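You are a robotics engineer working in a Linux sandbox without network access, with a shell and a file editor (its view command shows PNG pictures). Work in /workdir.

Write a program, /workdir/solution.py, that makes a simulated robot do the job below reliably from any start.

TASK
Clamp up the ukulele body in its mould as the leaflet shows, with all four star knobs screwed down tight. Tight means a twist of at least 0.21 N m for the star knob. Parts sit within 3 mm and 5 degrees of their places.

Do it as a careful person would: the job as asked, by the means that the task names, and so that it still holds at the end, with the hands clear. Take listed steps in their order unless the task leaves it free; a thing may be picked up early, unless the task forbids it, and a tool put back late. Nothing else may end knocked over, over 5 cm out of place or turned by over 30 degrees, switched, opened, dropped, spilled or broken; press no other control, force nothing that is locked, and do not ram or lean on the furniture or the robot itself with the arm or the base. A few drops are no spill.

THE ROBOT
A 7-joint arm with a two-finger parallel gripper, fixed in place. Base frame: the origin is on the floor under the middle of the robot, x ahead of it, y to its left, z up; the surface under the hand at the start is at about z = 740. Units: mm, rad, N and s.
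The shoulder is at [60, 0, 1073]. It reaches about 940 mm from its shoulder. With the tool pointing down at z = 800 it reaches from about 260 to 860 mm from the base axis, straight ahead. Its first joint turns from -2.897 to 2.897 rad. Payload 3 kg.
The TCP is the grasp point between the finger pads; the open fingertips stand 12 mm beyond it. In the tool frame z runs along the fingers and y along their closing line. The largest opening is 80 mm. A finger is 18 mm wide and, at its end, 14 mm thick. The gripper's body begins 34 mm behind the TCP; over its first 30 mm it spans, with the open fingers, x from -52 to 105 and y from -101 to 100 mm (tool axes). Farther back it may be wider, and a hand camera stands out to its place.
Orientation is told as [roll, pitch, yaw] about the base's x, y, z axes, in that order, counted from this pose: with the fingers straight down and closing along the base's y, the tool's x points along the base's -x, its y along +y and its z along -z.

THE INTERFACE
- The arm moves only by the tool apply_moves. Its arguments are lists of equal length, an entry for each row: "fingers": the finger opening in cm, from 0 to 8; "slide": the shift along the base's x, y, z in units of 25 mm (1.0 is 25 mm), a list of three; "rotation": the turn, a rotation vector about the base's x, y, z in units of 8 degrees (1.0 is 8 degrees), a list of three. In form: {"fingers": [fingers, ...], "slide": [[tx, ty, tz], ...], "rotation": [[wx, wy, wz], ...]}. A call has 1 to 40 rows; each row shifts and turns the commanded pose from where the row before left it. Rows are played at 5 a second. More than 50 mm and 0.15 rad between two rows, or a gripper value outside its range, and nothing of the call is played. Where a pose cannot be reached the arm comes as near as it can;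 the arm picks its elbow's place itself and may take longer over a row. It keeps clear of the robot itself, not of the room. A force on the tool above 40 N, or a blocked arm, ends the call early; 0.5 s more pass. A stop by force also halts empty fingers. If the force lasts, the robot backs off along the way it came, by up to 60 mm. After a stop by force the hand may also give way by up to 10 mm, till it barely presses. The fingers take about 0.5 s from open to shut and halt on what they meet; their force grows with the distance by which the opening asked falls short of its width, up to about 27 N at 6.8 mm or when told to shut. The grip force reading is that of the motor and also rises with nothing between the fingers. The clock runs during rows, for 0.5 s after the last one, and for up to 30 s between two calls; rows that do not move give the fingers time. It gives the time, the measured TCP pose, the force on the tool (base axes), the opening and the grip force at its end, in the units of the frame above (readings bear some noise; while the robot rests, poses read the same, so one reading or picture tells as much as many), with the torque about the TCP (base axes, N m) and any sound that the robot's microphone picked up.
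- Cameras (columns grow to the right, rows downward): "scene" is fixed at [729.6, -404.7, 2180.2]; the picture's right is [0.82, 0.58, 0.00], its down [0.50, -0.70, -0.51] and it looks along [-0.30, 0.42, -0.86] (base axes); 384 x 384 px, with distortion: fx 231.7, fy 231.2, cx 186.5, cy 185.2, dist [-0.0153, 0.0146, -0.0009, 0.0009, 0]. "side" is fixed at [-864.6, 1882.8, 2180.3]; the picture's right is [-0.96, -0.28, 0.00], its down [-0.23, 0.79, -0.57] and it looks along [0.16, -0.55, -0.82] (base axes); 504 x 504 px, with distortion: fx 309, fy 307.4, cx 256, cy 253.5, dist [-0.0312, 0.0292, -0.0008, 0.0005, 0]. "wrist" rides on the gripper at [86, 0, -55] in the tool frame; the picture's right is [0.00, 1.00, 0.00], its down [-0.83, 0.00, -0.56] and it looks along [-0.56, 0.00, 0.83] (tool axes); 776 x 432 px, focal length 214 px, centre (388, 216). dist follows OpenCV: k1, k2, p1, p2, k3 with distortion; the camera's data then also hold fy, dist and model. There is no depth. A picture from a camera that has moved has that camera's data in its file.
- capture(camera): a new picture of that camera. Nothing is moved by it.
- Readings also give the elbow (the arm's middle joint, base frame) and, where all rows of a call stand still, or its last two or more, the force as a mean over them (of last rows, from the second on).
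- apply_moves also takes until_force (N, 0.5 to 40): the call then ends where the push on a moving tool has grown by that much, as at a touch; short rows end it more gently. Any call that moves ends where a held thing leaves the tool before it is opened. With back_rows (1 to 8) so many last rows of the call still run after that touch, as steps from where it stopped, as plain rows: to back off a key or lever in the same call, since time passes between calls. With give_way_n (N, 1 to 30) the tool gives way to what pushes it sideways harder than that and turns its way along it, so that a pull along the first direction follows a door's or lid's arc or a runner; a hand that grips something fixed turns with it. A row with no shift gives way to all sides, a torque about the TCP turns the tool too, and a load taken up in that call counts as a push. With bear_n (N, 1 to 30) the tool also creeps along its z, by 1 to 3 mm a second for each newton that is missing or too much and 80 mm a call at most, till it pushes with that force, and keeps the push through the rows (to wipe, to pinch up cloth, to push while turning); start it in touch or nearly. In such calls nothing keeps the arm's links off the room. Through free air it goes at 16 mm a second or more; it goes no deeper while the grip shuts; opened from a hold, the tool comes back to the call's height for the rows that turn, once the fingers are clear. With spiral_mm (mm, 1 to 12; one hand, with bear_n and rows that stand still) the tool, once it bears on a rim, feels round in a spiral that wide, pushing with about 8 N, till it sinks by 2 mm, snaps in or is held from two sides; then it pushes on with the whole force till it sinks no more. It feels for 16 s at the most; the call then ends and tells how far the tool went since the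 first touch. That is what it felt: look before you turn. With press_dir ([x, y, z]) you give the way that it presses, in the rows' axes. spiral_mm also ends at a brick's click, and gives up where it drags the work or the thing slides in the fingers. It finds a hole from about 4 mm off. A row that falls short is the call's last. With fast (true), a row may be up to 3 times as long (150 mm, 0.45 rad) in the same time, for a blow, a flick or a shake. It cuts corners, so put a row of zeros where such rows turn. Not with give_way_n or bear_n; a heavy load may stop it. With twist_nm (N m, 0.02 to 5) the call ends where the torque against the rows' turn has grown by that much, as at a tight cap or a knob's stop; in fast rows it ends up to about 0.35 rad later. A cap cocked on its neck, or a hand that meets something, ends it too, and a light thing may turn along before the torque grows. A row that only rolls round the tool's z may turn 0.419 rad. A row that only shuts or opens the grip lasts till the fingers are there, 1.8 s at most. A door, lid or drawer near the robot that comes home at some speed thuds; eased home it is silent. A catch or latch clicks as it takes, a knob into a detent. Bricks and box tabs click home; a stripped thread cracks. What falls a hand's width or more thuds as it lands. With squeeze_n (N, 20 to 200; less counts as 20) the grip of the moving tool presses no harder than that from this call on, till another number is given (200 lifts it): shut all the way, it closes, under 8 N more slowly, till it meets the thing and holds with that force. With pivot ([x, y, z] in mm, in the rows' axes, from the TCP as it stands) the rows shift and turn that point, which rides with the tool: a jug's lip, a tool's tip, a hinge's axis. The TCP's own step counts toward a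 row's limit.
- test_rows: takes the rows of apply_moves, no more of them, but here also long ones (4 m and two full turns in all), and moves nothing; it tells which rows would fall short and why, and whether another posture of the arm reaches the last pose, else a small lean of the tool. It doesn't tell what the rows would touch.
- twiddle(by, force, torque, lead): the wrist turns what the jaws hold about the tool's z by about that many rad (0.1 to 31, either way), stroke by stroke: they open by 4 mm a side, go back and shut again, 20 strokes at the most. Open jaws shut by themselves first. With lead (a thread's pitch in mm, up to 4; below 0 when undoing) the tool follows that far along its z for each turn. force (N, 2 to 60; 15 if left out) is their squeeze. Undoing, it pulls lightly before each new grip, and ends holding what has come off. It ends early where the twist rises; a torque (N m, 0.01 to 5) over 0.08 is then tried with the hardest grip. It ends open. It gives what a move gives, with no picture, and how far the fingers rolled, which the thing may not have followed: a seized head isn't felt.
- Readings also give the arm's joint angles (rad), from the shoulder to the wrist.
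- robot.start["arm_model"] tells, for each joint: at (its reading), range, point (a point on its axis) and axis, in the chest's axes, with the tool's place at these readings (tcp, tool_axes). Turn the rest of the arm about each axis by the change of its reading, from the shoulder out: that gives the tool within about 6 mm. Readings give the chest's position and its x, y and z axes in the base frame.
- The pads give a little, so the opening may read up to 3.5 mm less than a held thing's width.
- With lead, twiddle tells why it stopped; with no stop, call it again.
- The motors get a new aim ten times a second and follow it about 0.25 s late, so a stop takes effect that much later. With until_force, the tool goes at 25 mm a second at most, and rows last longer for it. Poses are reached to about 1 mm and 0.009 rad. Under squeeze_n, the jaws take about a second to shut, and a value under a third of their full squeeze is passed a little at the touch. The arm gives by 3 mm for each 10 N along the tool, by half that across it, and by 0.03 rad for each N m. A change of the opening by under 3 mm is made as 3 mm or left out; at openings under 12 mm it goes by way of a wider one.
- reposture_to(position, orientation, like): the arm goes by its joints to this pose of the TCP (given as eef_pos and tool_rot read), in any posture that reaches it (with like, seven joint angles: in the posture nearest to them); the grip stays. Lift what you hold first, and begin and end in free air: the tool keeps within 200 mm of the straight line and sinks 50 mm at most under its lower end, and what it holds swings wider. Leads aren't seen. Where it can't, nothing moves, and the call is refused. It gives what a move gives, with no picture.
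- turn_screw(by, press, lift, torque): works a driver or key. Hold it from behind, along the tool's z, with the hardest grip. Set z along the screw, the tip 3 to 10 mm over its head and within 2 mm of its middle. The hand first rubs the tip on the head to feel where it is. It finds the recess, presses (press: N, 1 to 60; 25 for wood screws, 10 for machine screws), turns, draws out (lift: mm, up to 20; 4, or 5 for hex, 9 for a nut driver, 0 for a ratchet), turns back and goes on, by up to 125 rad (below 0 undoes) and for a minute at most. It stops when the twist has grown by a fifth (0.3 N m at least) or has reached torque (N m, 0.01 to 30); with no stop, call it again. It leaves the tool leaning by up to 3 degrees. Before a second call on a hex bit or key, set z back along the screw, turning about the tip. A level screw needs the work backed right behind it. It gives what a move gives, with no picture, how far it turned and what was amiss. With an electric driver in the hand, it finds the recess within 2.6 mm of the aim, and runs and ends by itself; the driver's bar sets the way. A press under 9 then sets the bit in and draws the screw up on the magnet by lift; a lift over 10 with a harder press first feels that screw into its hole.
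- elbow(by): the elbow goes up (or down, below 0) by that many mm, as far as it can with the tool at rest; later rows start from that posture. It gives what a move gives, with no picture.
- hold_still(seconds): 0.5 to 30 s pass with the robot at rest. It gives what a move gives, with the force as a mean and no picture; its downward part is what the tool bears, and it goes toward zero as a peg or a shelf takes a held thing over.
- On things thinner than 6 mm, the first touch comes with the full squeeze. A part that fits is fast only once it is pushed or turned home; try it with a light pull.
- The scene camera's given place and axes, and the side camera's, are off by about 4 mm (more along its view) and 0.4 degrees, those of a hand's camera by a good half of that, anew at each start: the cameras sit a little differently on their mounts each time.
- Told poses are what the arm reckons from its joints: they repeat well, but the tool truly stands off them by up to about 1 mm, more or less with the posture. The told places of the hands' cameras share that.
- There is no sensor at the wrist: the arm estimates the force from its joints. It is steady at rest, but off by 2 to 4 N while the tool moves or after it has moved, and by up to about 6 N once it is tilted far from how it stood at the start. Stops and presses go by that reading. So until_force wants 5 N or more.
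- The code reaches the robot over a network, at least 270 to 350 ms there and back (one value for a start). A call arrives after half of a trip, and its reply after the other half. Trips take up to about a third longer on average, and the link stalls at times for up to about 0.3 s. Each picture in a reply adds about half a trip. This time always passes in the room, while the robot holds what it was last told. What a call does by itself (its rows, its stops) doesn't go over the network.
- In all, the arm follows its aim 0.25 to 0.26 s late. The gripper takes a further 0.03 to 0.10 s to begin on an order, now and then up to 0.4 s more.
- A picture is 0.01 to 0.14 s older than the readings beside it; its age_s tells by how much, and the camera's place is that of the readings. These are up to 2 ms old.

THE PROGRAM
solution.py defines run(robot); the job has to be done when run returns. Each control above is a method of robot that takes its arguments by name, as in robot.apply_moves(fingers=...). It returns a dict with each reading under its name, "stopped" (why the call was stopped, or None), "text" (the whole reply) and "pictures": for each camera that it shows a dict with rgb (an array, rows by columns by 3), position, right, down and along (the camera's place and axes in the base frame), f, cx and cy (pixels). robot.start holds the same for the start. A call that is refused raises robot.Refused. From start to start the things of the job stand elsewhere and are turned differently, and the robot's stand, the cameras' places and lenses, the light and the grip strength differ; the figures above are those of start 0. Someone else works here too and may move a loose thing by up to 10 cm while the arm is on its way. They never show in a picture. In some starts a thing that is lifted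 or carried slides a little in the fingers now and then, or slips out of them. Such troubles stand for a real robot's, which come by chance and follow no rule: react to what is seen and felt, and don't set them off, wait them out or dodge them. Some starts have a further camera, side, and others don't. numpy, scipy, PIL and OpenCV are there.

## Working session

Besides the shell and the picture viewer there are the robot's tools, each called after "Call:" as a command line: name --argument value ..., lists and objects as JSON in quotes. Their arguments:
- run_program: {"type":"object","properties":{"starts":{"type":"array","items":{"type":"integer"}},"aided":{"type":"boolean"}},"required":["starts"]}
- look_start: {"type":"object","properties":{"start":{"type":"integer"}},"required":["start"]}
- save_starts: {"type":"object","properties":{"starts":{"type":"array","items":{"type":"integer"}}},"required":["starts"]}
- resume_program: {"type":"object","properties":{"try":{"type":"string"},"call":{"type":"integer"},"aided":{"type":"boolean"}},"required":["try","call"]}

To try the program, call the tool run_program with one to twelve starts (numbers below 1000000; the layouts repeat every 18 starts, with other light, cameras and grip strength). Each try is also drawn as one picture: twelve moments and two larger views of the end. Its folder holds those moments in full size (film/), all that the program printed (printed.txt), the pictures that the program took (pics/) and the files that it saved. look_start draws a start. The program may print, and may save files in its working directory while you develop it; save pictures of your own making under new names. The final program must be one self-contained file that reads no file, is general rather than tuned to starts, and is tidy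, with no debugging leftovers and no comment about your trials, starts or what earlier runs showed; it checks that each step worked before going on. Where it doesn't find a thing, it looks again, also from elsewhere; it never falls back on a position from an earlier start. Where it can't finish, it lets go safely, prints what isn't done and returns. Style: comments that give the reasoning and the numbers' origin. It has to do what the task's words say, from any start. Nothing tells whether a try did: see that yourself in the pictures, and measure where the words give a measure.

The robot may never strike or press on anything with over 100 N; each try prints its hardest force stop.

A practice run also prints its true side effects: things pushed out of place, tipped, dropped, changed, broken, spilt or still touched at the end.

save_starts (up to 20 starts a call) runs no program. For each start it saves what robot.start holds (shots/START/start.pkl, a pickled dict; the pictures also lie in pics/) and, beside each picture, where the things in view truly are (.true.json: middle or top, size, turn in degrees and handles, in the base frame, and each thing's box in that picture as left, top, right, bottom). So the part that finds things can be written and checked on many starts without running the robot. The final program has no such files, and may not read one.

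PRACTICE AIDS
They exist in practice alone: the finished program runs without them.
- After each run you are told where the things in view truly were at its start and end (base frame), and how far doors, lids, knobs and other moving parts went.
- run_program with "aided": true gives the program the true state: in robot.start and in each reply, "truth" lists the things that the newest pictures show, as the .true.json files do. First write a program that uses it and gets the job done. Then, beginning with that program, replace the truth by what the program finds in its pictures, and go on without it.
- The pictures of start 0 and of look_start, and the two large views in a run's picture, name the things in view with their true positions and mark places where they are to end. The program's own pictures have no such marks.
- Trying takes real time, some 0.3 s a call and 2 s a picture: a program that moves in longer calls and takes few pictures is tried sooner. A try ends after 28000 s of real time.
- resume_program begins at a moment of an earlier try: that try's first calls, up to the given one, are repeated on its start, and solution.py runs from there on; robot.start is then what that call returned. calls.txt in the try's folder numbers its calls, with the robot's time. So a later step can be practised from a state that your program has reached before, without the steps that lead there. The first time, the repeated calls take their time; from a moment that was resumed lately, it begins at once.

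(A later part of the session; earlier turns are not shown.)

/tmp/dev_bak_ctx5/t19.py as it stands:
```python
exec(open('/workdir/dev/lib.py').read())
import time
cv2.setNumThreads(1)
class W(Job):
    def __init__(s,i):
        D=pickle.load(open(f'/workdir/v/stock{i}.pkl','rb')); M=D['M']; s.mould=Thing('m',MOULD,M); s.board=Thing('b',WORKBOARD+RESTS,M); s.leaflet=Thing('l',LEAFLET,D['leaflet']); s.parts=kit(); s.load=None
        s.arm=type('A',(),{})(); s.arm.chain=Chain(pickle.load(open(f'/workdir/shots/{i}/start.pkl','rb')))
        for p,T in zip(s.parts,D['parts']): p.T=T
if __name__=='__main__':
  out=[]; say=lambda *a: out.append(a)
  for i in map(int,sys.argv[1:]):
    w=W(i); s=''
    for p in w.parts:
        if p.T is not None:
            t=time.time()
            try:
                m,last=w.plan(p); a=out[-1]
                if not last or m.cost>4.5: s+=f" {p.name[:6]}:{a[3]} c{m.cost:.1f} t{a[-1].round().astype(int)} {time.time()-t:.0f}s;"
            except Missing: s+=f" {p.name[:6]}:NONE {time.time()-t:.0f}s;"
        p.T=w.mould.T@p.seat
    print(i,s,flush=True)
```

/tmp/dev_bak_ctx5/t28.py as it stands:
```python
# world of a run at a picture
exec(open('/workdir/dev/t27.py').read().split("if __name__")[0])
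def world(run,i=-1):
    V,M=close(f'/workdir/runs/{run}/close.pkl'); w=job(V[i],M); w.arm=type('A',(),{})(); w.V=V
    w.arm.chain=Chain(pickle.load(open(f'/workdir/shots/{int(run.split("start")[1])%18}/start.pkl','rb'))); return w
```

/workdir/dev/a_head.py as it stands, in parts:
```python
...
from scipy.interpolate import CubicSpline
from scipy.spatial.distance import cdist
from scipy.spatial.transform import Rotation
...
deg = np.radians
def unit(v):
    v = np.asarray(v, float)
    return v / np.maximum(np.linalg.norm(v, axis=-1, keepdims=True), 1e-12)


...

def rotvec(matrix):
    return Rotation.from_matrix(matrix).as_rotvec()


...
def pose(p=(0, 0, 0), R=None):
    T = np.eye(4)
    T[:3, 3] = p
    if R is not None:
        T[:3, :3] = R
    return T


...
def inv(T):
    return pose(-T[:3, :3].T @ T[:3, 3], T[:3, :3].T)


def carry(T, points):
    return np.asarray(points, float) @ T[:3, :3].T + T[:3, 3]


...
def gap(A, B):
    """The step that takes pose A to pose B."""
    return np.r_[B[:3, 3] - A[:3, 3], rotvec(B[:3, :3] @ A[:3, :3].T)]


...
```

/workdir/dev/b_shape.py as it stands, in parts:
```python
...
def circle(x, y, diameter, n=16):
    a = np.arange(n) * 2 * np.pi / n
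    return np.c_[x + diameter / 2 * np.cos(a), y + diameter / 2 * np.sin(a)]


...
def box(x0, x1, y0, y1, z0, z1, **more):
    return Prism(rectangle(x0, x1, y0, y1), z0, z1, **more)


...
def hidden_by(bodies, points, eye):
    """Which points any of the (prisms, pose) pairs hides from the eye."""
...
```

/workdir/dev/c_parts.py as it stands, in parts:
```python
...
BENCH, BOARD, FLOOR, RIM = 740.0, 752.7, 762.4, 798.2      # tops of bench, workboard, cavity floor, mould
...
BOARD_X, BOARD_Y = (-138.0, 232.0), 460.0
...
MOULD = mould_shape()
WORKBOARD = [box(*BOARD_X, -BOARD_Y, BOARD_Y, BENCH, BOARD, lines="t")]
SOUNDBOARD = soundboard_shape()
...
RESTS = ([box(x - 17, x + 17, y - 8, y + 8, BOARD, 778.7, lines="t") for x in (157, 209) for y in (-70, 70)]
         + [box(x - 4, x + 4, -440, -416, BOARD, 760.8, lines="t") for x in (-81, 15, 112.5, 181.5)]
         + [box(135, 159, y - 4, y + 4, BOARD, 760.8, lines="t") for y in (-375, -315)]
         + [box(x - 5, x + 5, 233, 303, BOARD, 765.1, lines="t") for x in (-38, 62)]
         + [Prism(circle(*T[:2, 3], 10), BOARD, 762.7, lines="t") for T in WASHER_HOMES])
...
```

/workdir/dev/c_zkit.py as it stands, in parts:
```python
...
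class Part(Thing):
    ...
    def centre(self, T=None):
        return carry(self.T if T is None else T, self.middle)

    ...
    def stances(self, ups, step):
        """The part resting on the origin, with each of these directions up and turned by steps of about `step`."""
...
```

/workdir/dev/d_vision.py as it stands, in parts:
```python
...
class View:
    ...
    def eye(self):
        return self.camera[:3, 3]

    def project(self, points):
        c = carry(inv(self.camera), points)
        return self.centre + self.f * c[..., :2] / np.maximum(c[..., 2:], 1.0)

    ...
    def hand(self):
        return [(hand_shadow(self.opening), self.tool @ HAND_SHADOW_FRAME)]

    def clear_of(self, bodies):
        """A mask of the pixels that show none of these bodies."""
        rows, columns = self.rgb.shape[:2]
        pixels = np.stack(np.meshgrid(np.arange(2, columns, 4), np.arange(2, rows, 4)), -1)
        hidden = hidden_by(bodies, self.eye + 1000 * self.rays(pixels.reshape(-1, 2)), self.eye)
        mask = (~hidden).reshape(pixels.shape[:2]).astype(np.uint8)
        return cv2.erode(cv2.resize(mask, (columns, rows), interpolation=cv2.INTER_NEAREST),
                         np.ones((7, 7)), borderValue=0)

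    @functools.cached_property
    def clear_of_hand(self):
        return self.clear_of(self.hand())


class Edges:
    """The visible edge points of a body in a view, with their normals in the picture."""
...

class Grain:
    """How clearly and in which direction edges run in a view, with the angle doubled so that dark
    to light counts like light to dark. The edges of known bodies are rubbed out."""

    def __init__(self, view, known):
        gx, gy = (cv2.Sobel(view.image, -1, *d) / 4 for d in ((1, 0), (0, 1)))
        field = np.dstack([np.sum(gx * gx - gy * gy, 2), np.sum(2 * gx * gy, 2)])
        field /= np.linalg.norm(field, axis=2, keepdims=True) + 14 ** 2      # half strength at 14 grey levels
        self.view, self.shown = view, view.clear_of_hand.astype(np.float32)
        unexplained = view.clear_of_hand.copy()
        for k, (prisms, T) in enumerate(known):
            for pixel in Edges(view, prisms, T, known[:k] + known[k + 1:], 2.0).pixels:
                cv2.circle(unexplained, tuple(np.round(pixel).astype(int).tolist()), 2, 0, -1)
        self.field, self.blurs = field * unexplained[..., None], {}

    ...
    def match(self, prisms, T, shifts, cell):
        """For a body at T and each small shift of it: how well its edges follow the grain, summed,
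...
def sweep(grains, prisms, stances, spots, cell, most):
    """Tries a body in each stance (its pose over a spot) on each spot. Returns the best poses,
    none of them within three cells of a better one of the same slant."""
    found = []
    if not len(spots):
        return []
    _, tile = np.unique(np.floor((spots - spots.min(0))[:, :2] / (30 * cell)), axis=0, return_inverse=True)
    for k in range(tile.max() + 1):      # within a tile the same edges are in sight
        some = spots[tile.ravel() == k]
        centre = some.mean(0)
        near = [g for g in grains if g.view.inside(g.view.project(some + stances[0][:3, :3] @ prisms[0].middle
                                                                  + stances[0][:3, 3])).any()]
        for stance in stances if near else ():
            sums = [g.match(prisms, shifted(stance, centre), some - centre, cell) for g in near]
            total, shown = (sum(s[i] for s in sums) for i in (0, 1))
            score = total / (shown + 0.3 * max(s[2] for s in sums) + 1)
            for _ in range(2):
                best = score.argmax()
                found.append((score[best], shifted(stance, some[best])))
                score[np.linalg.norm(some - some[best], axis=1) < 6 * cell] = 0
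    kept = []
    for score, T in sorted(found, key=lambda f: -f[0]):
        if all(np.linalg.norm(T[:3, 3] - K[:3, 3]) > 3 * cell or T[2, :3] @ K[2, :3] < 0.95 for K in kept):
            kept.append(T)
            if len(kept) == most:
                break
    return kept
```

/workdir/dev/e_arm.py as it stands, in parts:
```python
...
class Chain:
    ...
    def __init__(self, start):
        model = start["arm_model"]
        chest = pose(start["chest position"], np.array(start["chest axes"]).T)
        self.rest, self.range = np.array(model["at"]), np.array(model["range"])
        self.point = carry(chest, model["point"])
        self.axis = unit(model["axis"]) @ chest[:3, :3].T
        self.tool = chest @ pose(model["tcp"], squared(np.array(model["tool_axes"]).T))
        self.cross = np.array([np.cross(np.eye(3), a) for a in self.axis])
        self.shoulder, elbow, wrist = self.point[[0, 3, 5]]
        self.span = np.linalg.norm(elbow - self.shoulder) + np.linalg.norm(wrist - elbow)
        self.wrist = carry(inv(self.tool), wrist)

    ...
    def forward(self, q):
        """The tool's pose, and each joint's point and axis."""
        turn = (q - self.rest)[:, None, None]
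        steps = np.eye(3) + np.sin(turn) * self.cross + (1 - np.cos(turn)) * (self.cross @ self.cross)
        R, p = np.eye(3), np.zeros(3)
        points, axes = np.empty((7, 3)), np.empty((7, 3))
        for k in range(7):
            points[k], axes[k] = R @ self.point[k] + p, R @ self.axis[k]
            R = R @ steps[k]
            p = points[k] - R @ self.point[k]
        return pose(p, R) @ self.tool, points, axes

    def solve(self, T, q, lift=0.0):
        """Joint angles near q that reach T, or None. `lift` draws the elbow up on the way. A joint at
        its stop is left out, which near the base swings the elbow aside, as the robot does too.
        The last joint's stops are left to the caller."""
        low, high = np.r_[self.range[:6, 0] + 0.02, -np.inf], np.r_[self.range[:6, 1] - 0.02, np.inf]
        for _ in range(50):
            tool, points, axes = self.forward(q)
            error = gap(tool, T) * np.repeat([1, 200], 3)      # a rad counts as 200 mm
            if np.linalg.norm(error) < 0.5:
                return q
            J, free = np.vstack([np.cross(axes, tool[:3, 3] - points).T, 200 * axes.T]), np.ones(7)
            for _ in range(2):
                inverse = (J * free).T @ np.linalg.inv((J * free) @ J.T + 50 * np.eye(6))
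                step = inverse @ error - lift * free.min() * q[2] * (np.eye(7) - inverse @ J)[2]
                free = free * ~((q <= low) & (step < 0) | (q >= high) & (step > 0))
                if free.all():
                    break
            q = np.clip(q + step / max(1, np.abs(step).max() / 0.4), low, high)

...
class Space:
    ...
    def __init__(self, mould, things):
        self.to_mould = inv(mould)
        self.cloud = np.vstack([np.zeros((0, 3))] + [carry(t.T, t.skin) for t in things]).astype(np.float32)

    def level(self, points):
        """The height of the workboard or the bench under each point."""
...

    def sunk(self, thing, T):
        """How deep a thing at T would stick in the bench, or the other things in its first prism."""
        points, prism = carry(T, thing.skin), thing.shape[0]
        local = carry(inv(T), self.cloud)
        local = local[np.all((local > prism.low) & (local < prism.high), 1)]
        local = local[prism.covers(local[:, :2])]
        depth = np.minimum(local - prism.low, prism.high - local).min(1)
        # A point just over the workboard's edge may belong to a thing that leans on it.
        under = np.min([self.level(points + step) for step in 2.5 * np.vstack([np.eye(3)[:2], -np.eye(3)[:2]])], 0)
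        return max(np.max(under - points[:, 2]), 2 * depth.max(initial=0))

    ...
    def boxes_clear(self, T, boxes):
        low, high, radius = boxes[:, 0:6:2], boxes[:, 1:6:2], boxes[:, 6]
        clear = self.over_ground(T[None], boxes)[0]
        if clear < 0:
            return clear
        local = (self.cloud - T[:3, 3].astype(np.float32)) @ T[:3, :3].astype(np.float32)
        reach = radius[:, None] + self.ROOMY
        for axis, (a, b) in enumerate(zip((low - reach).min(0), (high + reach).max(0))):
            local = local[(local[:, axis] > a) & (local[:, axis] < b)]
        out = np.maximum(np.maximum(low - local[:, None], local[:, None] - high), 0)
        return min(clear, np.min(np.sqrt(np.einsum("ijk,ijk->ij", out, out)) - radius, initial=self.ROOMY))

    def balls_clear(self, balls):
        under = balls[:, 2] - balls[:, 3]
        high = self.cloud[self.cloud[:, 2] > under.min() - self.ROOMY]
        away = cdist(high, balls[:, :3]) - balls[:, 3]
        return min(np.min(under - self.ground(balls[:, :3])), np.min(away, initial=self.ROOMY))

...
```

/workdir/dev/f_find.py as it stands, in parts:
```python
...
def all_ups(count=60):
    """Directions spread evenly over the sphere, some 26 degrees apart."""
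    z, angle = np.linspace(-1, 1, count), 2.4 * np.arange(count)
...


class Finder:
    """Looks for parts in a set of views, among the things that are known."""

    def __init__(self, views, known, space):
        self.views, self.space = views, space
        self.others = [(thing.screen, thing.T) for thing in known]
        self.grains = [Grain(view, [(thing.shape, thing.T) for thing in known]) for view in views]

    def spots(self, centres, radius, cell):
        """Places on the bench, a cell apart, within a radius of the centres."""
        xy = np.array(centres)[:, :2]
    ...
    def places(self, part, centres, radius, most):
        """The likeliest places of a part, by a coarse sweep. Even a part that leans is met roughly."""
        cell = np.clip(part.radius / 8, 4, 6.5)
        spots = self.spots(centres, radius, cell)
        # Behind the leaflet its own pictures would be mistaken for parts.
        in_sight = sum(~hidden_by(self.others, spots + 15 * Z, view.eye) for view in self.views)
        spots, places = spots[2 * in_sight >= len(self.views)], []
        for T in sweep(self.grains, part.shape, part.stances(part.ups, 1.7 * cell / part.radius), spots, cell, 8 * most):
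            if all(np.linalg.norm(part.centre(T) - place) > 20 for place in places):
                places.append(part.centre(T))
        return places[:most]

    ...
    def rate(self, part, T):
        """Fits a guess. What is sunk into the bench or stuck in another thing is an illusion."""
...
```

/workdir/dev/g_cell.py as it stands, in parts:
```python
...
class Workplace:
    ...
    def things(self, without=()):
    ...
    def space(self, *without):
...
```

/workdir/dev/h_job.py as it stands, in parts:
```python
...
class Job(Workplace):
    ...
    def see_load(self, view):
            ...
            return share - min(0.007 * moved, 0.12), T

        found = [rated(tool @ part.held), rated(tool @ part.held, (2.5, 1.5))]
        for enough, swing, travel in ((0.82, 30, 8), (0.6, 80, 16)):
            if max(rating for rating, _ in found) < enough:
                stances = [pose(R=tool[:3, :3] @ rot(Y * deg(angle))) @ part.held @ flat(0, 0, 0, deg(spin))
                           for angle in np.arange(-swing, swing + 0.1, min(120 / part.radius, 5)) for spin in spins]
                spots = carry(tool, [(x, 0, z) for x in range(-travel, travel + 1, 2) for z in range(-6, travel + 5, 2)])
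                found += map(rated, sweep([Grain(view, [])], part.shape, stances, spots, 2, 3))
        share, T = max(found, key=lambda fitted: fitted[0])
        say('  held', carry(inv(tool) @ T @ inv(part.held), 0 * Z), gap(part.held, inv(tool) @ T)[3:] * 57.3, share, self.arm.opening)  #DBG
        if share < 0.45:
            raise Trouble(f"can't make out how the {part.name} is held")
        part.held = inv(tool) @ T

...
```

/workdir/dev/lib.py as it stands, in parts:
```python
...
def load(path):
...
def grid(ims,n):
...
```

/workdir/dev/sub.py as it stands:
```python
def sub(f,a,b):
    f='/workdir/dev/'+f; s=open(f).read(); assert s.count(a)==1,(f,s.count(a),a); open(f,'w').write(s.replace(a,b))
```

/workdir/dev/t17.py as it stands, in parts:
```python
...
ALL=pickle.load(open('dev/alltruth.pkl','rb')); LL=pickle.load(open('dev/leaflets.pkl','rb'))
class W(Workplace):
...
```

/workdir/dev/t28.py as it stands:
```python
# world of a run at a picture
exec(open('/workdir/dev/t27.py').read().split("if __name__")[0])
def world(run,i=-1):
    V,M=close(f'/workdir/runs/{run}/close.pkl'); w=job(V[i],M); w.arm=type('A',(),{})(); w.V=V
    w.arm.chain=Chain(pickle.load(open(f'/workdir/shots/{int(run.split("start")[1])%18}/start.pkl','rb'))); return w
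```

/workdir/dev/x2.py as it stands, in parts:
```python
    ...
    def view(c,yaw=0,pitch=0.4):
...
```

```bash
cd /workdir; cat > /tmp/e2.py <<'E'
exec(open('/workdir/dev/sub.py').read())
sub('a_head.py','''def rotvec(matrix):
    return Rotation.from_matrix(matrix).as_rotvec()
''','''def rotvec(R):
    axis, cosine = np.array([R[2, 1] - R[1, 2], R[0, 2] - R[2, 0], R[1, 0] - R[0, 1]]) / 2, (R.trace() - 1) / 2
    sine = np.sqrt(axis @ axis) + 1e-15
    # The short cut saves much time in planning, but loses its digits near half a turn.
    return axis * np.arctan2(sine, cosine) / sine if cosine > -0.9 else Rotation.from_matrix(R).as_rotvec()
''')
sub('a_head.py','''    return np.r_[B[:3, 3] - A[:3, 3], rotvec(B[:3, :3] @ A[:3, :3].T)]''','''    return np.concatenate([B[:3, 3] - A[:3, 3], rotvec(B[:3, :3] @ A[:3, :3].T)])''')
sub('e_arm.py','''        local = (self.cloud - T[:3, 3].astype(np.float32)) @ T[:3, :3].astype(np.float32)
        reach = radius[:, None] + self.ROOMY
        for axis, (a, b) in enumerate(zip((low - reach).min(0), (high + reach).max(0))):
            local = local[(local[:, axis] > a) & (local[:, axis] < b)]
''','''        local = inv(T)[:3].astype(np.float32) @ self.columns
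        reach = radius[:, None] + self.ROOMY
        a, b = np.float32([(low - reach).min(0), (high + reach).max(0)])[..., None]
        local = local[:, np.all((local > a) & (local < b), 0)].T
''')
sub('e_arm.py','''for t in things]).astype(np.float32)
''','''for t in things])
        self.columns = np.vstack([self.cloud.T, np.ones(len(self.cloud))]).astype(np.float32, order="C")
''')
sub('e_arm.py','''        high = self.cloud[self.cloud[:, 2] > under.min() - self.ROOMY]''','''        high = self.cloud[self.columns[2] > under.min() - self.ROOMY]''')
sub('e_arm.py','''        steps = np.eye(3) + np.sin(turn) * self.cross + (1 - np.cos(turn)) * (self.cross @ self.cross)
        R, p = np.eye(3), np.zeros(3)
        points, axes = np.empty((7, 3)), np.empty((7, 3))
        for k in range(7):
            points[k], axes[k] = R @ self.point[k] + p, R @ self.axis[k]
            R = R @ steps[k]
            p = points[k] - R @ self.point[k]
        return pose(p, R) @ self.tool, points, axes
''','''        links = np.eye(4) + np.sin(turn) * self.twist + (1 - np.cos(turn)) * (self.twist @ self.twist)
        for k in range(1, 7):
            links[k] = links[k - 1] @ links[k]
        points, axes = (links[:, :3, :3] @ np.dstack([self.point, self.axis])).transpose(2, 0, 1)
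        return links[6] @ self.tool, points + links[:, :3, 3], axes
''')
sub('e_arm.py','''        self.cross = np.array([np.cross(np.eye(3), a) for a in self.axis])
''','''        self.twist = np.zeros((7, 4, 4))
        self.twist[:, :3] = [np.c_[np.cross(np.eye(3), a), np.cross(p, a)] for p, a in zip(self.point, self.axis)]
''')
sub('e_arm.py','''        low, high = np.r_[self.range[:6, 0] + 0.02, -np.inf], np.r_[self.range[:6, 1] - 0.02, np.inf]
        for _ in range(50):
            tool, points, axes = self.forward(q)
            error = gap(tool, T) * np.repeat([1, 200], 3)      # a rad counts as 200 mm
            if np.linalg.norm(error) < 0.5:
                return q
            J, free = np.vstack([np.cross(axes, tool[:3, 3] - points).T, 200 * axes.T]), np.ones(7)
            for _ in range(2):
                inverse = (J * free).T @ np.linalg.inv((J * free) @ J.T + 50 * np.eye(6))
                step = inverse @ error - lift * free.min() * q[2] * (np.eye(7) - inverse @ J)[2]
''','''        low, high = np.vstack([self.range[:6] + [0.02, -0.02], [-np.inf, np.inf]]).T
        damping, elbow = 50 * np.eye(6), np.eye(7)[2]
        for _ in range(50):
            tool, points, axes = self.forward(q)
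            error = gap(tool, T) * [1, 1, 1, 200, 200, 200]      # a rad counts as 200 mm
            if error @ error < 0.25:
                return q
            J, free = np.vstack([np.cross(axes, tool[:3, 3] - points).T, 200 * axes.T]), np.ones(7)
            for _ in range(2):
                inverse = (J * free).T @ np.linalg.inv((J * free) @ J.T + damping)
                step = inverse @ error - lift * free.min() * q[2] * (elbow - inverse[2] @ J)
''')
E
python3 /tmp/e2.py; python3 dev/t19.py 5 0; grep -n "found tail" runs/025_start10/log.txt | head -2;  grep -n "found neck" runs/025_start11/log.txt | head -2; cat dev/v1.py; python3 dev/v1.py 025_start10 7,8,9,10
```

```text
5  tail b:2 c10.5 t[1 0] 26s; medium:0 c5.6 t[0 0] 0s;
0  bent s:0 c6.4 t[0 0] 0s; neck b:2 c9.3 t[0 0] 21s; tail b:2 c10.4 t[0 0] 24s; waist :2 c13.2 t[36 54] 2s; medium:0 c5.6 t[0 0] 0s; washer:0 c6.0 t[18 18] 0s; washer:0 c6.1 t[18 18] 0s; star k:0 c5.6 t[24 24] 1s; star k:1 c7.8 t[36  1] 3s; star k:1 c10.9 t[19 36] 4s;
137:[132 c399 1125s] found tail block 0.86 at [ 272.7 -208.2  759.8] up [ 0.85  0.52 -0.01] x [-0.23 -0.47  0.85]
135:[132 c402 1109s] found neck block 0.82 at [ 288.2 -228.9  764.5] up [0.79 0.61 0.  ] x [-0.1   0.6   0.79]
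# usage: v1.py run idx[,idx..] [scale] [parts]  -> v/a.png ; whole pictures with the believed parts drawn
exec(open('/workdir/dev/lib.py').read())
V,M=close(f'/workdir/runs/{sys.argv[1]}/close.pkl'); K=kit(); s=float(sys.argv[3]) if len(sys.argv)>3 else 1
which=list(map(int,sys.argv[4].split(','))) if len(sys.argv)>4 else []
ims=[]
for i in map(int,sys.argv[2].split(',')):
    v=V[i-1]; B=[(K[k].shape,T if H is None else v.tool@H) for k,(T,H) in enumerate(v.parts) if k in which and T is not None]
    c=v.eye+100*v.rays(np.array([388,200.]))
    w,h=(776,400) if s<=1 else (776,480)
    ims.append(show(v,c,w,h,s,B,text=i,gamma=.8,spacing=3))
cv2.imwrite('/workdir/v/a.png',grid(ims,2) if len(ims)>1 else ims[0])
```

View /workdir/v/a.png

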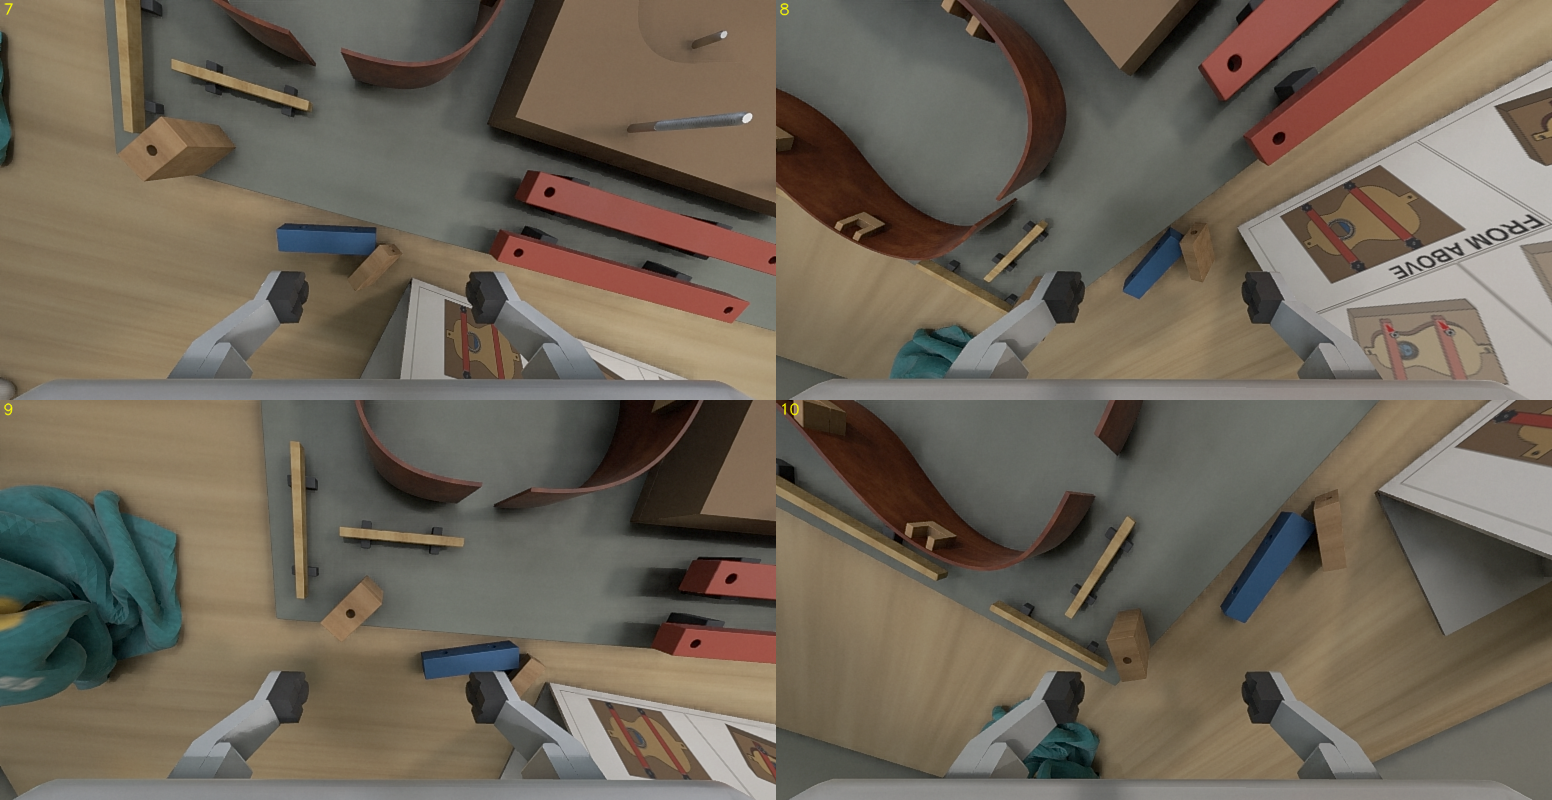

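```bash
cd /workdir; cat > dev/t33.py <<'E'
exec(open('/workdir/dev/t28.py').read())
import time
run,k=sys.argv[1],int(sys.argv[2]); w=world(run,11); M=w.mould.T; part=w.parts[k]
true=[v.parts[k][0] for v in w.V if v.parts[k][0] is not None][0]
F=Finder(w.V[6:10],w.things(),w.space()); centres=[carry(M,(x,y,BOARD)) for x,y in [(220,-210),(220,-350)]]
print('true',F.rate(part,true)[0])
t=time.time(); P=F.places(part,centres,150,12); print('flat',[int(np.linalg.norm(p-part.centre(true))) for p in P],time.time()-t)
for cell,n,step in ((5,60,20),(6,40,30),(4,60,15)):
    t=time.time(); spots=F.spots(centres,150,cell)
    in_sight = sum(~hidden_by(F.others, spots + 15 * Z, view.eye) for view in F.views); spots=spots[2*in_sight>=4]
    st=part.stances(all_ups(n),deg(step)); G=sweep(F.grains,part.shape,st,spots,cell,30); t1=time.time()-t
    R=[F.rate(part,T) for T in G]
    print(cell,len(st),len(spots),round(t1),round(time.time()-t),[(int(np.linalg.norm(part.centre(T)-part.centre(true))),round(float(r),2)) for r,T in R])
E
python3 dev/t33.py 025_start10 3 & python3 dev/t33.py 025_start11 2; wait
```

```text
true 0.8823024054982818
flat [151, 171, 175, 163, 167, 197, 183, 134, 167, 196, 146, 216] 5.0174901485443115
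5 1356 3809 94 98 [(185, -0.28), (109, 0.44), (101, 0.28), (162, 0.21), (181, 0.33), (107, 0.47), (186, 0.13), (172, 0.21), (126, 0.14), (132, 0.23), (112, 0.25), (175, 0.37), (159, 0.15), (130, 0.4), (158, 0.36), (92, 0.32), (117, 0.22), (162, 0.25), (180, 0.02), (173, 0.24), (183, -0.12), (88, 0.28), (162, 0.17), (135, 0.5), (160, 0.16), (159, 0.39), (184, -0.07), (107, 0.55), (148, -0.2), (84, 0.37)]
6 252 2637 18 22 [(116, 0.05), (168, -0.02), (110, 0.46), (172, -0.01), (106, 0.46), (83, 0.18), (123, -0.12), (120, -0.1), (151, 0.34), (171, 0.18), (97, 0.4), (115, 0.45), (113, 0.15), (91, 0.34), (118, 0.18), (66, 0.36), (164, -0.39), (112, 0.2), (131, 0.53), (81, 0.34), (132, 0.44), (98, 0.31), (149, 0.2), (105, -0.11), (148, 0.11), (153, -0.21), (154, 0.15), (132, 0.36), (58, 0.49), (81, 0.11)]
4 1356 5951 222 227 [(171, 0.41), (172, 0.16), (115, -0.02), (170, 0.2), (106, 0.43), (133, 0.26), (96, 0.33), (120, 0.51), (115, 0.08), (177, 0.23), (154, 0.24), (112, 0.37), (173, 0.36), (134, 0.14), (168, 0.34), (160, -0.08), (116, 0.39), (173, 0.35), (113, -0.19), (169, 0.25), (115, -0.11), (134, 0.46), (112, -0.13), (167, 0.18), (135, 0.18), (83, 0.36), (146, 0.38), (131, 0.41), (162, 0.31), (86, -0.12)]
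true 0.8744659448239379
flat [181, 187, 210, 203, 163, 13, 199, 150, 180, 197, 165, 139] 6.456100940704346
5 1356 3610 108 112 [(183, -0.16), (0, 0.87), (121, -0.51), (189, -0.49), (191, -0.54), (183, -0.66), (182, 0.26), (121, -0.5), (1, 0.8), (102, 0.06), (120, -0.43), (177, -0.2), (7, 0.37), (176, -0.71), (182, -0.64), (85, 0.13), (177, -0.67), (150, -0.49), (85, 0.11), (104, 0.48), (4, 0.61), (10, 0.34), (186, -0.62), (178, -0.71), (104, 0.51), (180, -0.01), (112, -0.41), (103, -0.06), (182, -0.71), (4, 0.56)]
6 252 2495 17 21 [(92, 0.39), (75, -0.17), (0, 0.87), (95, -0.13), (187, 0.01), (99, 0.45), (126, -0.57), (108, 0.34), (131, 0.4), (211, -0.68), (164, 0.4), (147, -0.5), (6, -0.03), (182, -0.2), (97, 0.28), (160, 0.43), (0, 0.87), (183, -0.6), (181, 0.25), (176, -0.73), (166, 0.54), (200, -0.27), (180, -0.38), (196, -0.66), (7, 0.39), (75, -0.39), (169, 0.01), (200, -0.58), (121, 0.39), (130, -0.58)]
4 1356 5622 221 226 [(0, 0.87), (114, -0.47), (3, 0.61), (199, -0.41), (180, -0.62), (100, 0.42), (114, -0.34), (3, 0.66), (108, -0.55), (114, -0.49), (181, 0.16), (202, -0.38), (178, -0.37), (181, -0.66), (179, -0.39), (0, 0.88), (106, 0.51), (97, -0.52), (178, -0.17), (201, -0.67), (96, -0.51), (113, -0.51), (114, -0.37), (201, -0.61), (13, 0.43), (7, 0.3), (11, 0.4), (181, -0.65), (198, -0.44), (180, -0.69)]
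```

```bash
cd /workdir; cat > /tmp/e3.py <<'E'
exec(open('/workdir/dev/sub.py').read())
sub('d_vision.py','''    to light counts like light to dark. The edges of known bodies are rubbed out."""

    def __init__(self, view, known):''','''    to light counts like light to dark. The edges of the `floor` are rubbed out, and `known` bodies as a whole."""

    def __init__(self, view, known=(), floor=None):''')
sub('d_vision.py','''        self.view, self.shown = view, view.clear_of_hand.astype(np.float32)
        unexplained = view.clear_of_hand.copy()
        for k, (prisms, T) in enumerate(known):
            for pixel in Edges(view, prisms, T, known[:k] + known[k + 1:], 2.0).pixels:
                cv2.circle(unexplained, tuple(np.round(pixel).astype(int).tolist()), 2, 0, -1)
        self.field''','''        unexplained = view.clear_of(view.hand() + list(known))
        for pixel in Edges(view, *floor, spacing=2.0).pixels if floor else ():
            cv2.circle(unexplained, tuple(np.round(pixel).astype(int).tolist()), 2, 0, -1)
        self.view, self.shown = view, unexplained.astype(np.float32)
        self.field''')
sub('d_vision.py','''    @functools.cached_property
    def clear_of_hand(self):
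        return self.clear_of(self.hand())

''','')
sub('f_find.py','''    def __init__(self, views, known, space):
        self.views, self.space = views, space
        self.others = [(thing.screen, thing.T) for thing in known]
        self.grains = [Grain(view, [(thing.shape, thing.T) for thing in known]) for view in views]''','''    def __init__(self, views, known, space):
        self.views, self.space = views, space
        self.others = [(thing.screen, thing.T) for thing in known]
        board = [(WORKBOARD, inv(space.to_mould)), (RESTS, inv(space.to_mould))]
        standing = [(thing.shape, thing.T) for thing in known if thing.screen is thing.shape] + board[1:]
        self.grains = [Grain(view, standing, board[0]) for view in views]''')
sub('f_find.py','Grain(view, [])','Grain(view)')
sub('h_job.py','Grain(view, [])','Grain(view)')
sub('c_parts.py','WORKBOARD = [box(*BOARD_X, -BOARD_Y, BOARD_Y, BENCH, BOARD, lines="t")]','WORKBOARD = [box(*BOARD_X, -BOARD_Y, BOARD_Y, BENCH, BOARD)]')
E
python3 /tmp/e3.py; sed -i 's/for cell,n,step in .*/for cell,n,step in ((6,40,30),):/' dev/t33.py;  python3 dev/t33.py 025_start10 3 & python3 dev/t33.py 025_start11 2; wait
```

```text
true 0.8744659448239379
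flat [187, 199, 181, 207, 13, 210, 74, 157, 176, 175, 176, 200] 8.966678619384766
6 252 2495 18 23 [(195, -0.28), (90, 0.17), (207, -0.52), (67, -0.32), (155, -0.25), (90, -0.39), (153, -0.09), (6, -0.03), (54, -0.42), (176, -0.73), (196, -0.76), (207, -0.47), (10, -0.04), (150, -0.49), (217, -0.71), (182, -0.2), (88, -0.51), (230, -0.47), (185, 0.06), (196, -0.66), (8, 0.17), (198, -0.53), (187, -0.77), (12, 0.14), (152, -0.43), (214, -0.6), (189, -0.67), (189, -0.71), (211, -0.68), (57, -0.46)]
true 0.8823024054982818
flat [173, 151, 197, 216, 167, 83, 183, 109, 183, 120, 140, 160] 13.38984227180481
6 252 2637 19 23 [(124, 0.28), (117, 0.17), (114, 0.32), (146, 0.33), (180, -0.14), (145, -0.24), (180, -0.34), (183, -0.03), (153, -0.21), (172, 0.28), (158, -0.33), (210, -0.08), (142, -0.2), (115, 0.3), (94, 0.15), (187, 0.05), (110, 0.24), (170, -0.33), (173, 0.05), (98, -0.2), (141, -0.31), (163, -0.29), (115, -0.07), (96, -0.03), (146, -0.29), (184, -0.4), (172, -0.42), (73, -0.12), (157, 0.26), (112, 0.14)]
```

```bash
cd /workdir; cat > dev/t34.py <<'E'
exec(open('/workdir/dev/t28.py').read())
run,k=sys.argv[1],int(sys.argv[2]); w=world(run,11); M=w.mould.T; part=w.parts[k]
true=[v.parts[k][0] for v in w.V if v.parts[k][0] is not None][0]
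F=Finder(w.V[6:10],w.things(),w.space()); centres=[carry(M,(x,y,BOARD)) for x,y in [(220,-210),(220,-350)]]
P=F.places(part,centres,150,12); ims=[]
for g in F.grains:
    m=np.linalg.norm(g.field,axis=2); im=np.dstack([m*255,m*255,np.maximum(m*255,60*(1-g.shown))]).astype(np.uint8)
    for j,p in enumerate(P): cv2.putText(im,str(j),tuple(g.view.project(p).astype(int).tolist()),0,.5,(0,255,0),1)
    ims.append(im[:400])
    print(g.match(part.shape,true,np.zeros((1,3)),4))
cv2.imwrite('v/a.png',grid(ims,2))
E
python3 dev/t34.py 025_start10 3
```

```text
(array([16.07]), array([39.]), np.float64(42.0))
(array([11.06]), array([35.]), np.float64(42.0))
(array([10.46]), array([20.06]), np.float64(40.5))
(array([15.72]), array([33.]), np.float64(35.0))
```

View /workdir/v/a.png

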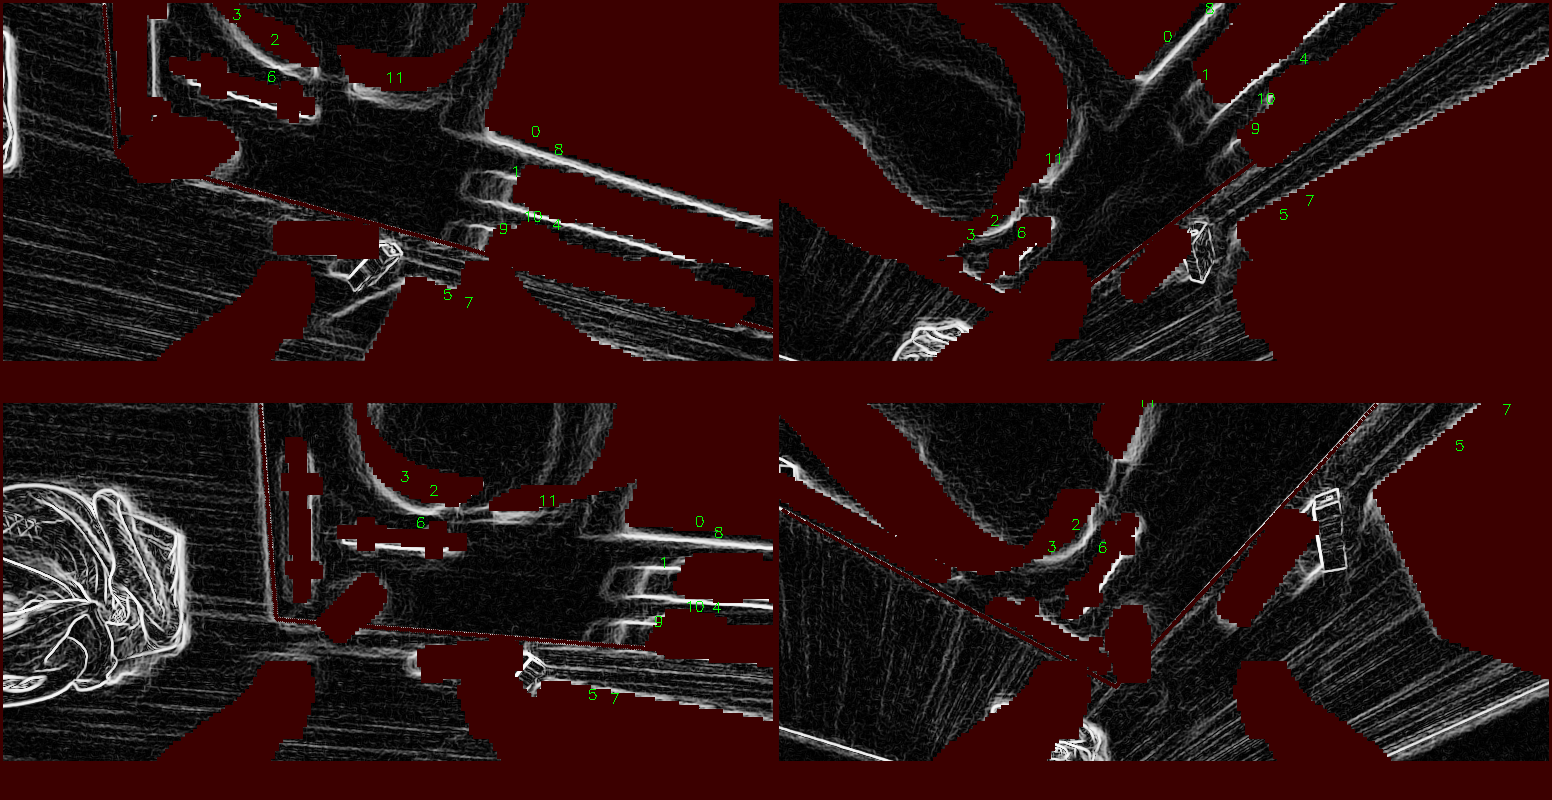

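```bash
cd /workdir; cat dev/t23.py | head -20; ls runs | cut -d_ -f1 | uniq -c | tr '\n' ' '; grep -l "stock" dev/*.py; for r in runs/01[2-9]_* runs/02*; do [ -f $r/log.txt ] && echo -n "$r:$(grep -c found $r/log.txt) "; done; du -sh runs
```

```text
exec(open('/workdir/dev/t19.py').read().split("if __name__")[0])
ALL=pickle.load(open('/workdir/dev/alltruth.pkl','rb'))
for i in map(int,sys.argv[1:]):
    w=W(i); M=w.mould.T; print('layout',i,'leaflet',(inv(M)@w.leaflet.T)[:2,3].round(),round(np.degrees(yaw_of(inv(M)@w.leaflet.T))))
    for k,p in enumerate(w.parts):
        if p.home is None:
            if p.T is None: print('  ',k,p.name,'missing',[(carry(inv(M),t['centre']).round(),t['tilt']) for t in ALL[i] if t['name']==p.name]); continue
            print('  ',k,p.name[:6],w.tell(p),'r',round(np.linalg.norm((p.centre()-w.arm.chain.shoulder)[:2])))
      1 002       1 003       1 004       1 005       1 006       1 008       3 009      12 010       3 011       3 012       1 013       2 014       1 015       1 016       2 017       2 018       1 019       1 020       1 021       2 022       2 023       4 024       4 025 dev/g_cell.py
dev/h_job.py
dev/t17.py
dev/t18.py
dev/t19.py
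dev/x8.py
runs/013_start12:0 runs/017_start12:7 runs/017_start6:7 runs/018_start15:7 runs/018_start6:7 runs/019_start15:0 runs/020_start15:0 runs/021_start15:0 runs/022_start0:7 runs/022_start6:7 runs/023_start13:12 runs/023_start4:8 runs/024_start11:7 runs/024_start13:8 runs/024_start2:9 runs/024_start4:9 runs/025_start0:9 runs/025_start10:8 runs/025_start11:7 runs/025_start8:9 2.9G	runs
```

```bash
cd /workdir; cat dev/t18.py | head -30; ls runs | grep "^009\|^010\|^011\|^012" | tr '\n' ' '; ls runs/010_start1; df -h /workdir | tail -1
```

```text
src=open('/workdir/dev/t17.py').read().split('for i in map')[0]; exec(src)
for i,k,vs in ((10,3,(7,8,9)),(11,2,(7,8,9)),(8,4,(7,8,9)),(5,18,(12,13,14)),(16,18,(12,13,14)),(17,18,(12,13,14))):
    w=W(i); D=pickle.load(open(f'v/stock{i}.pkl','rb'))
    for p,T in zip(w.parts,D['parts']): p.T=T
    p=w.parts[k]; tr=[t for t in ALL[i] if t['name']==p.name and all(q.T is None or np.linalg.norm(q.centre()-t['centre'])>10 for q in w.parts)][0]
    f=Finder([w.V[j] for j in vs],w.things(),w.space()); M=w.mould.T
    cs=[carry(M,(x,y,BOARD)) for x,y in ([(220,-210),(220,-350)] if k<5 else [(-70,420),(140,440)])]
    g=f.lying(p,cs,135,8); print(i,p.name,carry(inv(M),tr['centre']),tr['tilt'],[(round(r,2),int(np.linalg.norm(p.centre(T)-tr['centre']))) for r,T in g])
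    t=time.time(); g=f.leaning(p,np.array(tr['centre'])+[3,3,0]); print('   ',[(round(r,2),int(np.linalg.norm(p.centre(T)-tr['centre'])),round(f.space.sunk(p,T),1)) for r,T in g],time.time()-t)
009_start13 009_start4 009_start7 010_start0 010_start1 010_start10 010_start11 010_start12 010_start14 010_start2 010_start3 010_start5 010_start6 010_start8 010_start9 011_start15 011_start16 011_start17 012_start1 012_start12 012_start8 calls.txt
film
film.png
pics
printed.txt
scan.pkl
solution.py
/dev/vda        252G  4.4G   77G   6% /
```

```bash
cd /workdir; cat dev/t17.py | head -30
```

```text
exec(open('/workdir/dev/lib.py').read())
import time
cv2.setNumThreads(1)
ALL=pickle.load(open('dev/alltruth.pkl','rb')); LL=pickle.load(open('dev/leaflets.pkl','rb'))
class W(Workplace):
    def __init__(s,i):
        s.V,M=survey(i); s.mould=Thing('m',MOULD,M); s.board=Thing('b',WORKBOARD+RESTS,M); s.leaflet=Thing('l',LEAFLET,LL[i]); s.parts=kit(); s.load=None; s.arm=type('A',(),{})()
        for p in s.parts: p.T=None if p.home is None else M@p.home
        s.q=[s.V[k] for k in (7,8,9)]+[None]+[s.V[k] for k in (12,13,14)]+[None]
    def look_at(s,*a): return s.q.pop(0) if s.q else None
    def hunt(s,*a): pass
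say=lambda *a:None
for i in map(int,sys.argv[1:]):
    w=W(i); t=time.time(); w.take_stock(); s=''
    for p in w.parts:
        if p.home is None:
            if p.T is None: s+=f' {p.name[:4]}:MISSING'; continue
            d=min([(np.linalg.norm(p.centre()-t_['centre']),t_['tilt']) for t_ in ALL[i] if t_['name']==p.name]+[(99,0)])
            s+=f" {p.name[:4]}:"+(f"{d[0]:.0f},t{np.degrees(np.arccos(np.clip(p.T[2,2],-1,1))):.0f}/{d[1]}" if d[0]<15 else f"?t{np.degrees(np.arccos(np.clip(p.T[2,2],-1,1))):.0f}")
    print(i,s,f'{time.time()-t:.0f}s',flush=True)
    pickle.dump(dict(M=w.mould.T,leaflet=w.leaflet.T,parts=[p.T for p in w.parts]),open(f'v/stock{i}.pkl','wb'))
```

```bash
cd /workdir; cat > /tmp/e4.py <<'E'
exec(open('/workdir/dev/sub.py').read())
sub('d_vision.py','''        gx, gy = (cv2.Sobel(view.image, -1, *d) / 4 for d in ((1, 0), (0, 1)))
        field = np.dstack([np.sum(gx * gx - gy * gy, 2), np.sum(2 * gx * gy, 2)])
        field /= np.linalg.norm(field, axis=2, keepdims=True) + 14 ** 2      # half strength at 14 grey levels
''','''        gx, gy = (cv2.Sobel(view.image, -1, *d) / 4 for d in ((1, 0), (0, 1)))
        field = np.dstack([np.sum(gx * gx - gy * gy, 2), np.sum(2 * gx * gy, 2)])
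        # The borders of shadows are soft: there the slope is much the same for some pixels around.
        soft = np.linalg.norm(cv2.GaussianBlur(np.dstack([gx, gy]), (0, 0), SOFT[0]), axis=2, keepdims=True)
        slope = np.linalg.norm(np.dstack([gx, gy]), axis=2, keepdims=True)
        sharp = np.maximum(slope - SOFT[1] * soft, 0)
        field = unit(field) * sharp ** 2 / (sharp ** 2 + SOFT[2] ** 2)
        field = field.astype(np.float32)
''')
sub('d_vision.py','total / (shown + 0.3 * max(s[2] for s in sums) + 1)','total / (shown + SOFT[3] * max(s[2] for s in sums) + 1)')
sub('d_vision.py','class Grain:','SOFT = [2.0, 1.0, 7, 0.3]\nclass Grain:')
sub('f_find.py','''        spots, places = spots[2 * in_sight >= len(self.views)], []
''','''        spots, places = spots[(2 * in_sight >= len(self.views)) & self.space.open_above(spots)], []
''')
sub('e_arm.py','''    def sunk(self, thing, T):''','''    def open_above(self, spots):
        """Which spots have nothing standing on them."""
        standing = self.cloud[(self.cloud[:, 2] > BOARD + 20) & (self.cloud[:, 2] < RIM + 1), :2]
        return cKDTree(standing).query(spots[:, :2])[0] > 5.5

    def sunk(self, thing, T):''')
sub('a_head.py','from scipy.spatial.distance','from scipy.spatial import cKDTree\nfrom scipy.spatial.distance')
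E
python3 /tmp/e4.py; cat > dev/t35.py <<'E'
src=open('/workdir/dev/t17.py').read().split('for i in map')[0]; exec(src)
SOFT[:]=eval(sys.argv[1]); tot=[]
for i in map(int,sys.argv[2:]):
    w=W(i); w.board.screen=[box(*BOARD_X,-BOARD_Y,BOARD_Y,BENCH,BOARD-2)]; D=pickle.load(open(f'v/stock{i}.pkl','rb')); M=w.mould.T; s=''
    for p,T in zip(w.parts,D['parts']): p.T=T
    for k,p in enumerate(w.parts):
        if p.home is not None: continue
        if p.T is None:
            tr=[t['centre'] for t in ALL[i] if t['name']==p.name and all(q.T is None or np.linalg.norm(q.centre()-t['centre'])>10 for q in w.parts)]
            if not tr: continue
            c=tr[0]
        else:
            c=p.centre()
            if k>4 and p.T[2,2]>.99: continue
        T=p.T; p.T=None
        f=Finder([w.V[j] for j in ((7,8,9) if k<5 else (12,13,14))],w.things(),w.space())
        cs=[carry(M,(x,y,BOARD)) for x,y in ([(220,-210),(220,-350)] if k<5 else [(-80,410),(140,420)])]
        d=[np.linalg.norm((x-c)[:2]) for x in f.places(p,cs,150,6)]; r=next((j for j,x in enumerate(d) if x<17),9)
        tot.append(r); s+=f' {p.name[:2]}{"*" if T is None else ""}{r}'; p.T=T
    print(i,s,end=' |',flush=True)
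print('\n',SOFT,np.bincount(tot))
E
(python3 dev/t35.py "[2,0,14,.3]" 0 1 3 5 7 8 10 11 14 16 17 > /tmp/o1 & python3 dev/t35.py "[2,1,7,.3]" 0 1 3 5 7 8 10 11 14 16 17 > /tmp/o2; wait); cat /tmp/o1 /tmp/o2
```

```text
0  ne0 ta0 wa0 st0 st0 |1  ne0 ta0 wa0 st0 st0 |3  ne0 ta0 wa0 st*0 |5  ne0 ta0 wa0 st*0 |7  ne0 ta0 wa0 |8  ne0 ta0 wa*0 st0 st1 st1 |10  ne0 ta*4 wa0 st0 |11  ne*1 ta0 wa0 st0 |14  ne0 ta0 wa0 |16  ne0 ta0 wa0 st1 st*0 |17  ne0 ta0 wa0 st1 st*0 |
 [2, 0, 14, 0.3] [42  5  0  0  1]
0  ne0 ta0 wa0 st0 st0 |1  ne0 ta0 wa0 st0 st0 |3  ne0 ta0 wa0 st*0 |5  ne0 ta0 wa0 st*0 |7  ne0 ta0 wa0 |8  ne0 ta0 wa*0 st0 st0 st0 |10  ne0 ta*9 wa0 st0 |11  ne*1 ta0 wa0 st0 |14  ne0 ta0 wa0 |16  ne0 ta0 wa0 st1 st*0 |17  ne0 ta0 wa0 st1 st*0 |
 [2, 1, 7, 0.3] [44  3  0  0  0  0  0  0  0  1]
```

```bash
cd /workdir; for pair in "[2,1,12,.3] [2,1,7,.8]" "[2,1,12,.8] [3,1,10,.8]" "[2,0,14,.8] [2,1.3,7,.8]"; do set -- $pair; (python3 dev/t35.py "$1" 8 10 11 16 > /tmp/o1 & python3 dev/t35.py "$2" 8 10 11 16 > /tmp/o2; wait); cat /tmp/o1 /tmp/o2; done; python3 dev/t34.py 025_start10 3
```

```text
8  ne0 ta0 wa*0 st0 st0 st0 |10  ne0 ta*5 wa0 st0 |11  ne*2 ta0 wa0 st0 |16  ne0 ta0 wa0 st1 st*0 |
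 [2, 1, 12, 0.3] [16  1  1  0  0  1]
8  ne0 ta0 wa*0 st0 st0 st0 |10  ne0 ta*9 wa0 st0 |11  ne*0 ta0 wa0 st0 |16  ne0 ta0 wa0 st1 st*0 |
 [2, 1, 7, 0.8] [17  1  0  0  0  0  0  0  0  1]
8  ne0 ta0 wa*0 st0 st0 st0 |10  ne0 ta*3 wa0 st0 |11  ne*0 ta0 wa0 st0 |16  ne0 ta0 wa0 st1 st*0 |
 [2, 1, 12, 0.8] [17  1  0  1]
8  ne0 ta0 wa*0 st0 st0 st0 |10  ne0 ta*9 wa0 st0 |11  ne*0 ta0 wa0 st0 |16  ne0 ta0 wa0 st1 st*0 |
 [3, 1, 10, 0.8] [17  1  0  0  0  0  0  0  0  1]
8  ne0 ta0 wa*0 st0 st0 st0 |10  ne0 ta*2 wa0 st0 |11  ne*0 ta0 wa0 st0 |16  ne0 ta0 wa0 st1 st*0 |
 [2, 0, 14, 0.8] [17  1  1]
8  ne0 ta0 wa*0 st0 st0 st0 |10  ne0 ta*5 wa0 st0 |11  ne*0 ta0 wa0 st0 |16  ne0 ta0 wa0 st1 st*0 |
 [2, 1.3, 7, 0.8] [17  1  0  0  0  1]
(array([14.36]), array([39.]), np.float64(42.0))
(array([10.91]), array([35.]), np.float64(42.0))
(array([9.93]), array([20.06]), np.float64(40.5))
(array([13.49]), array([33.]), np.float64(35.0))
```

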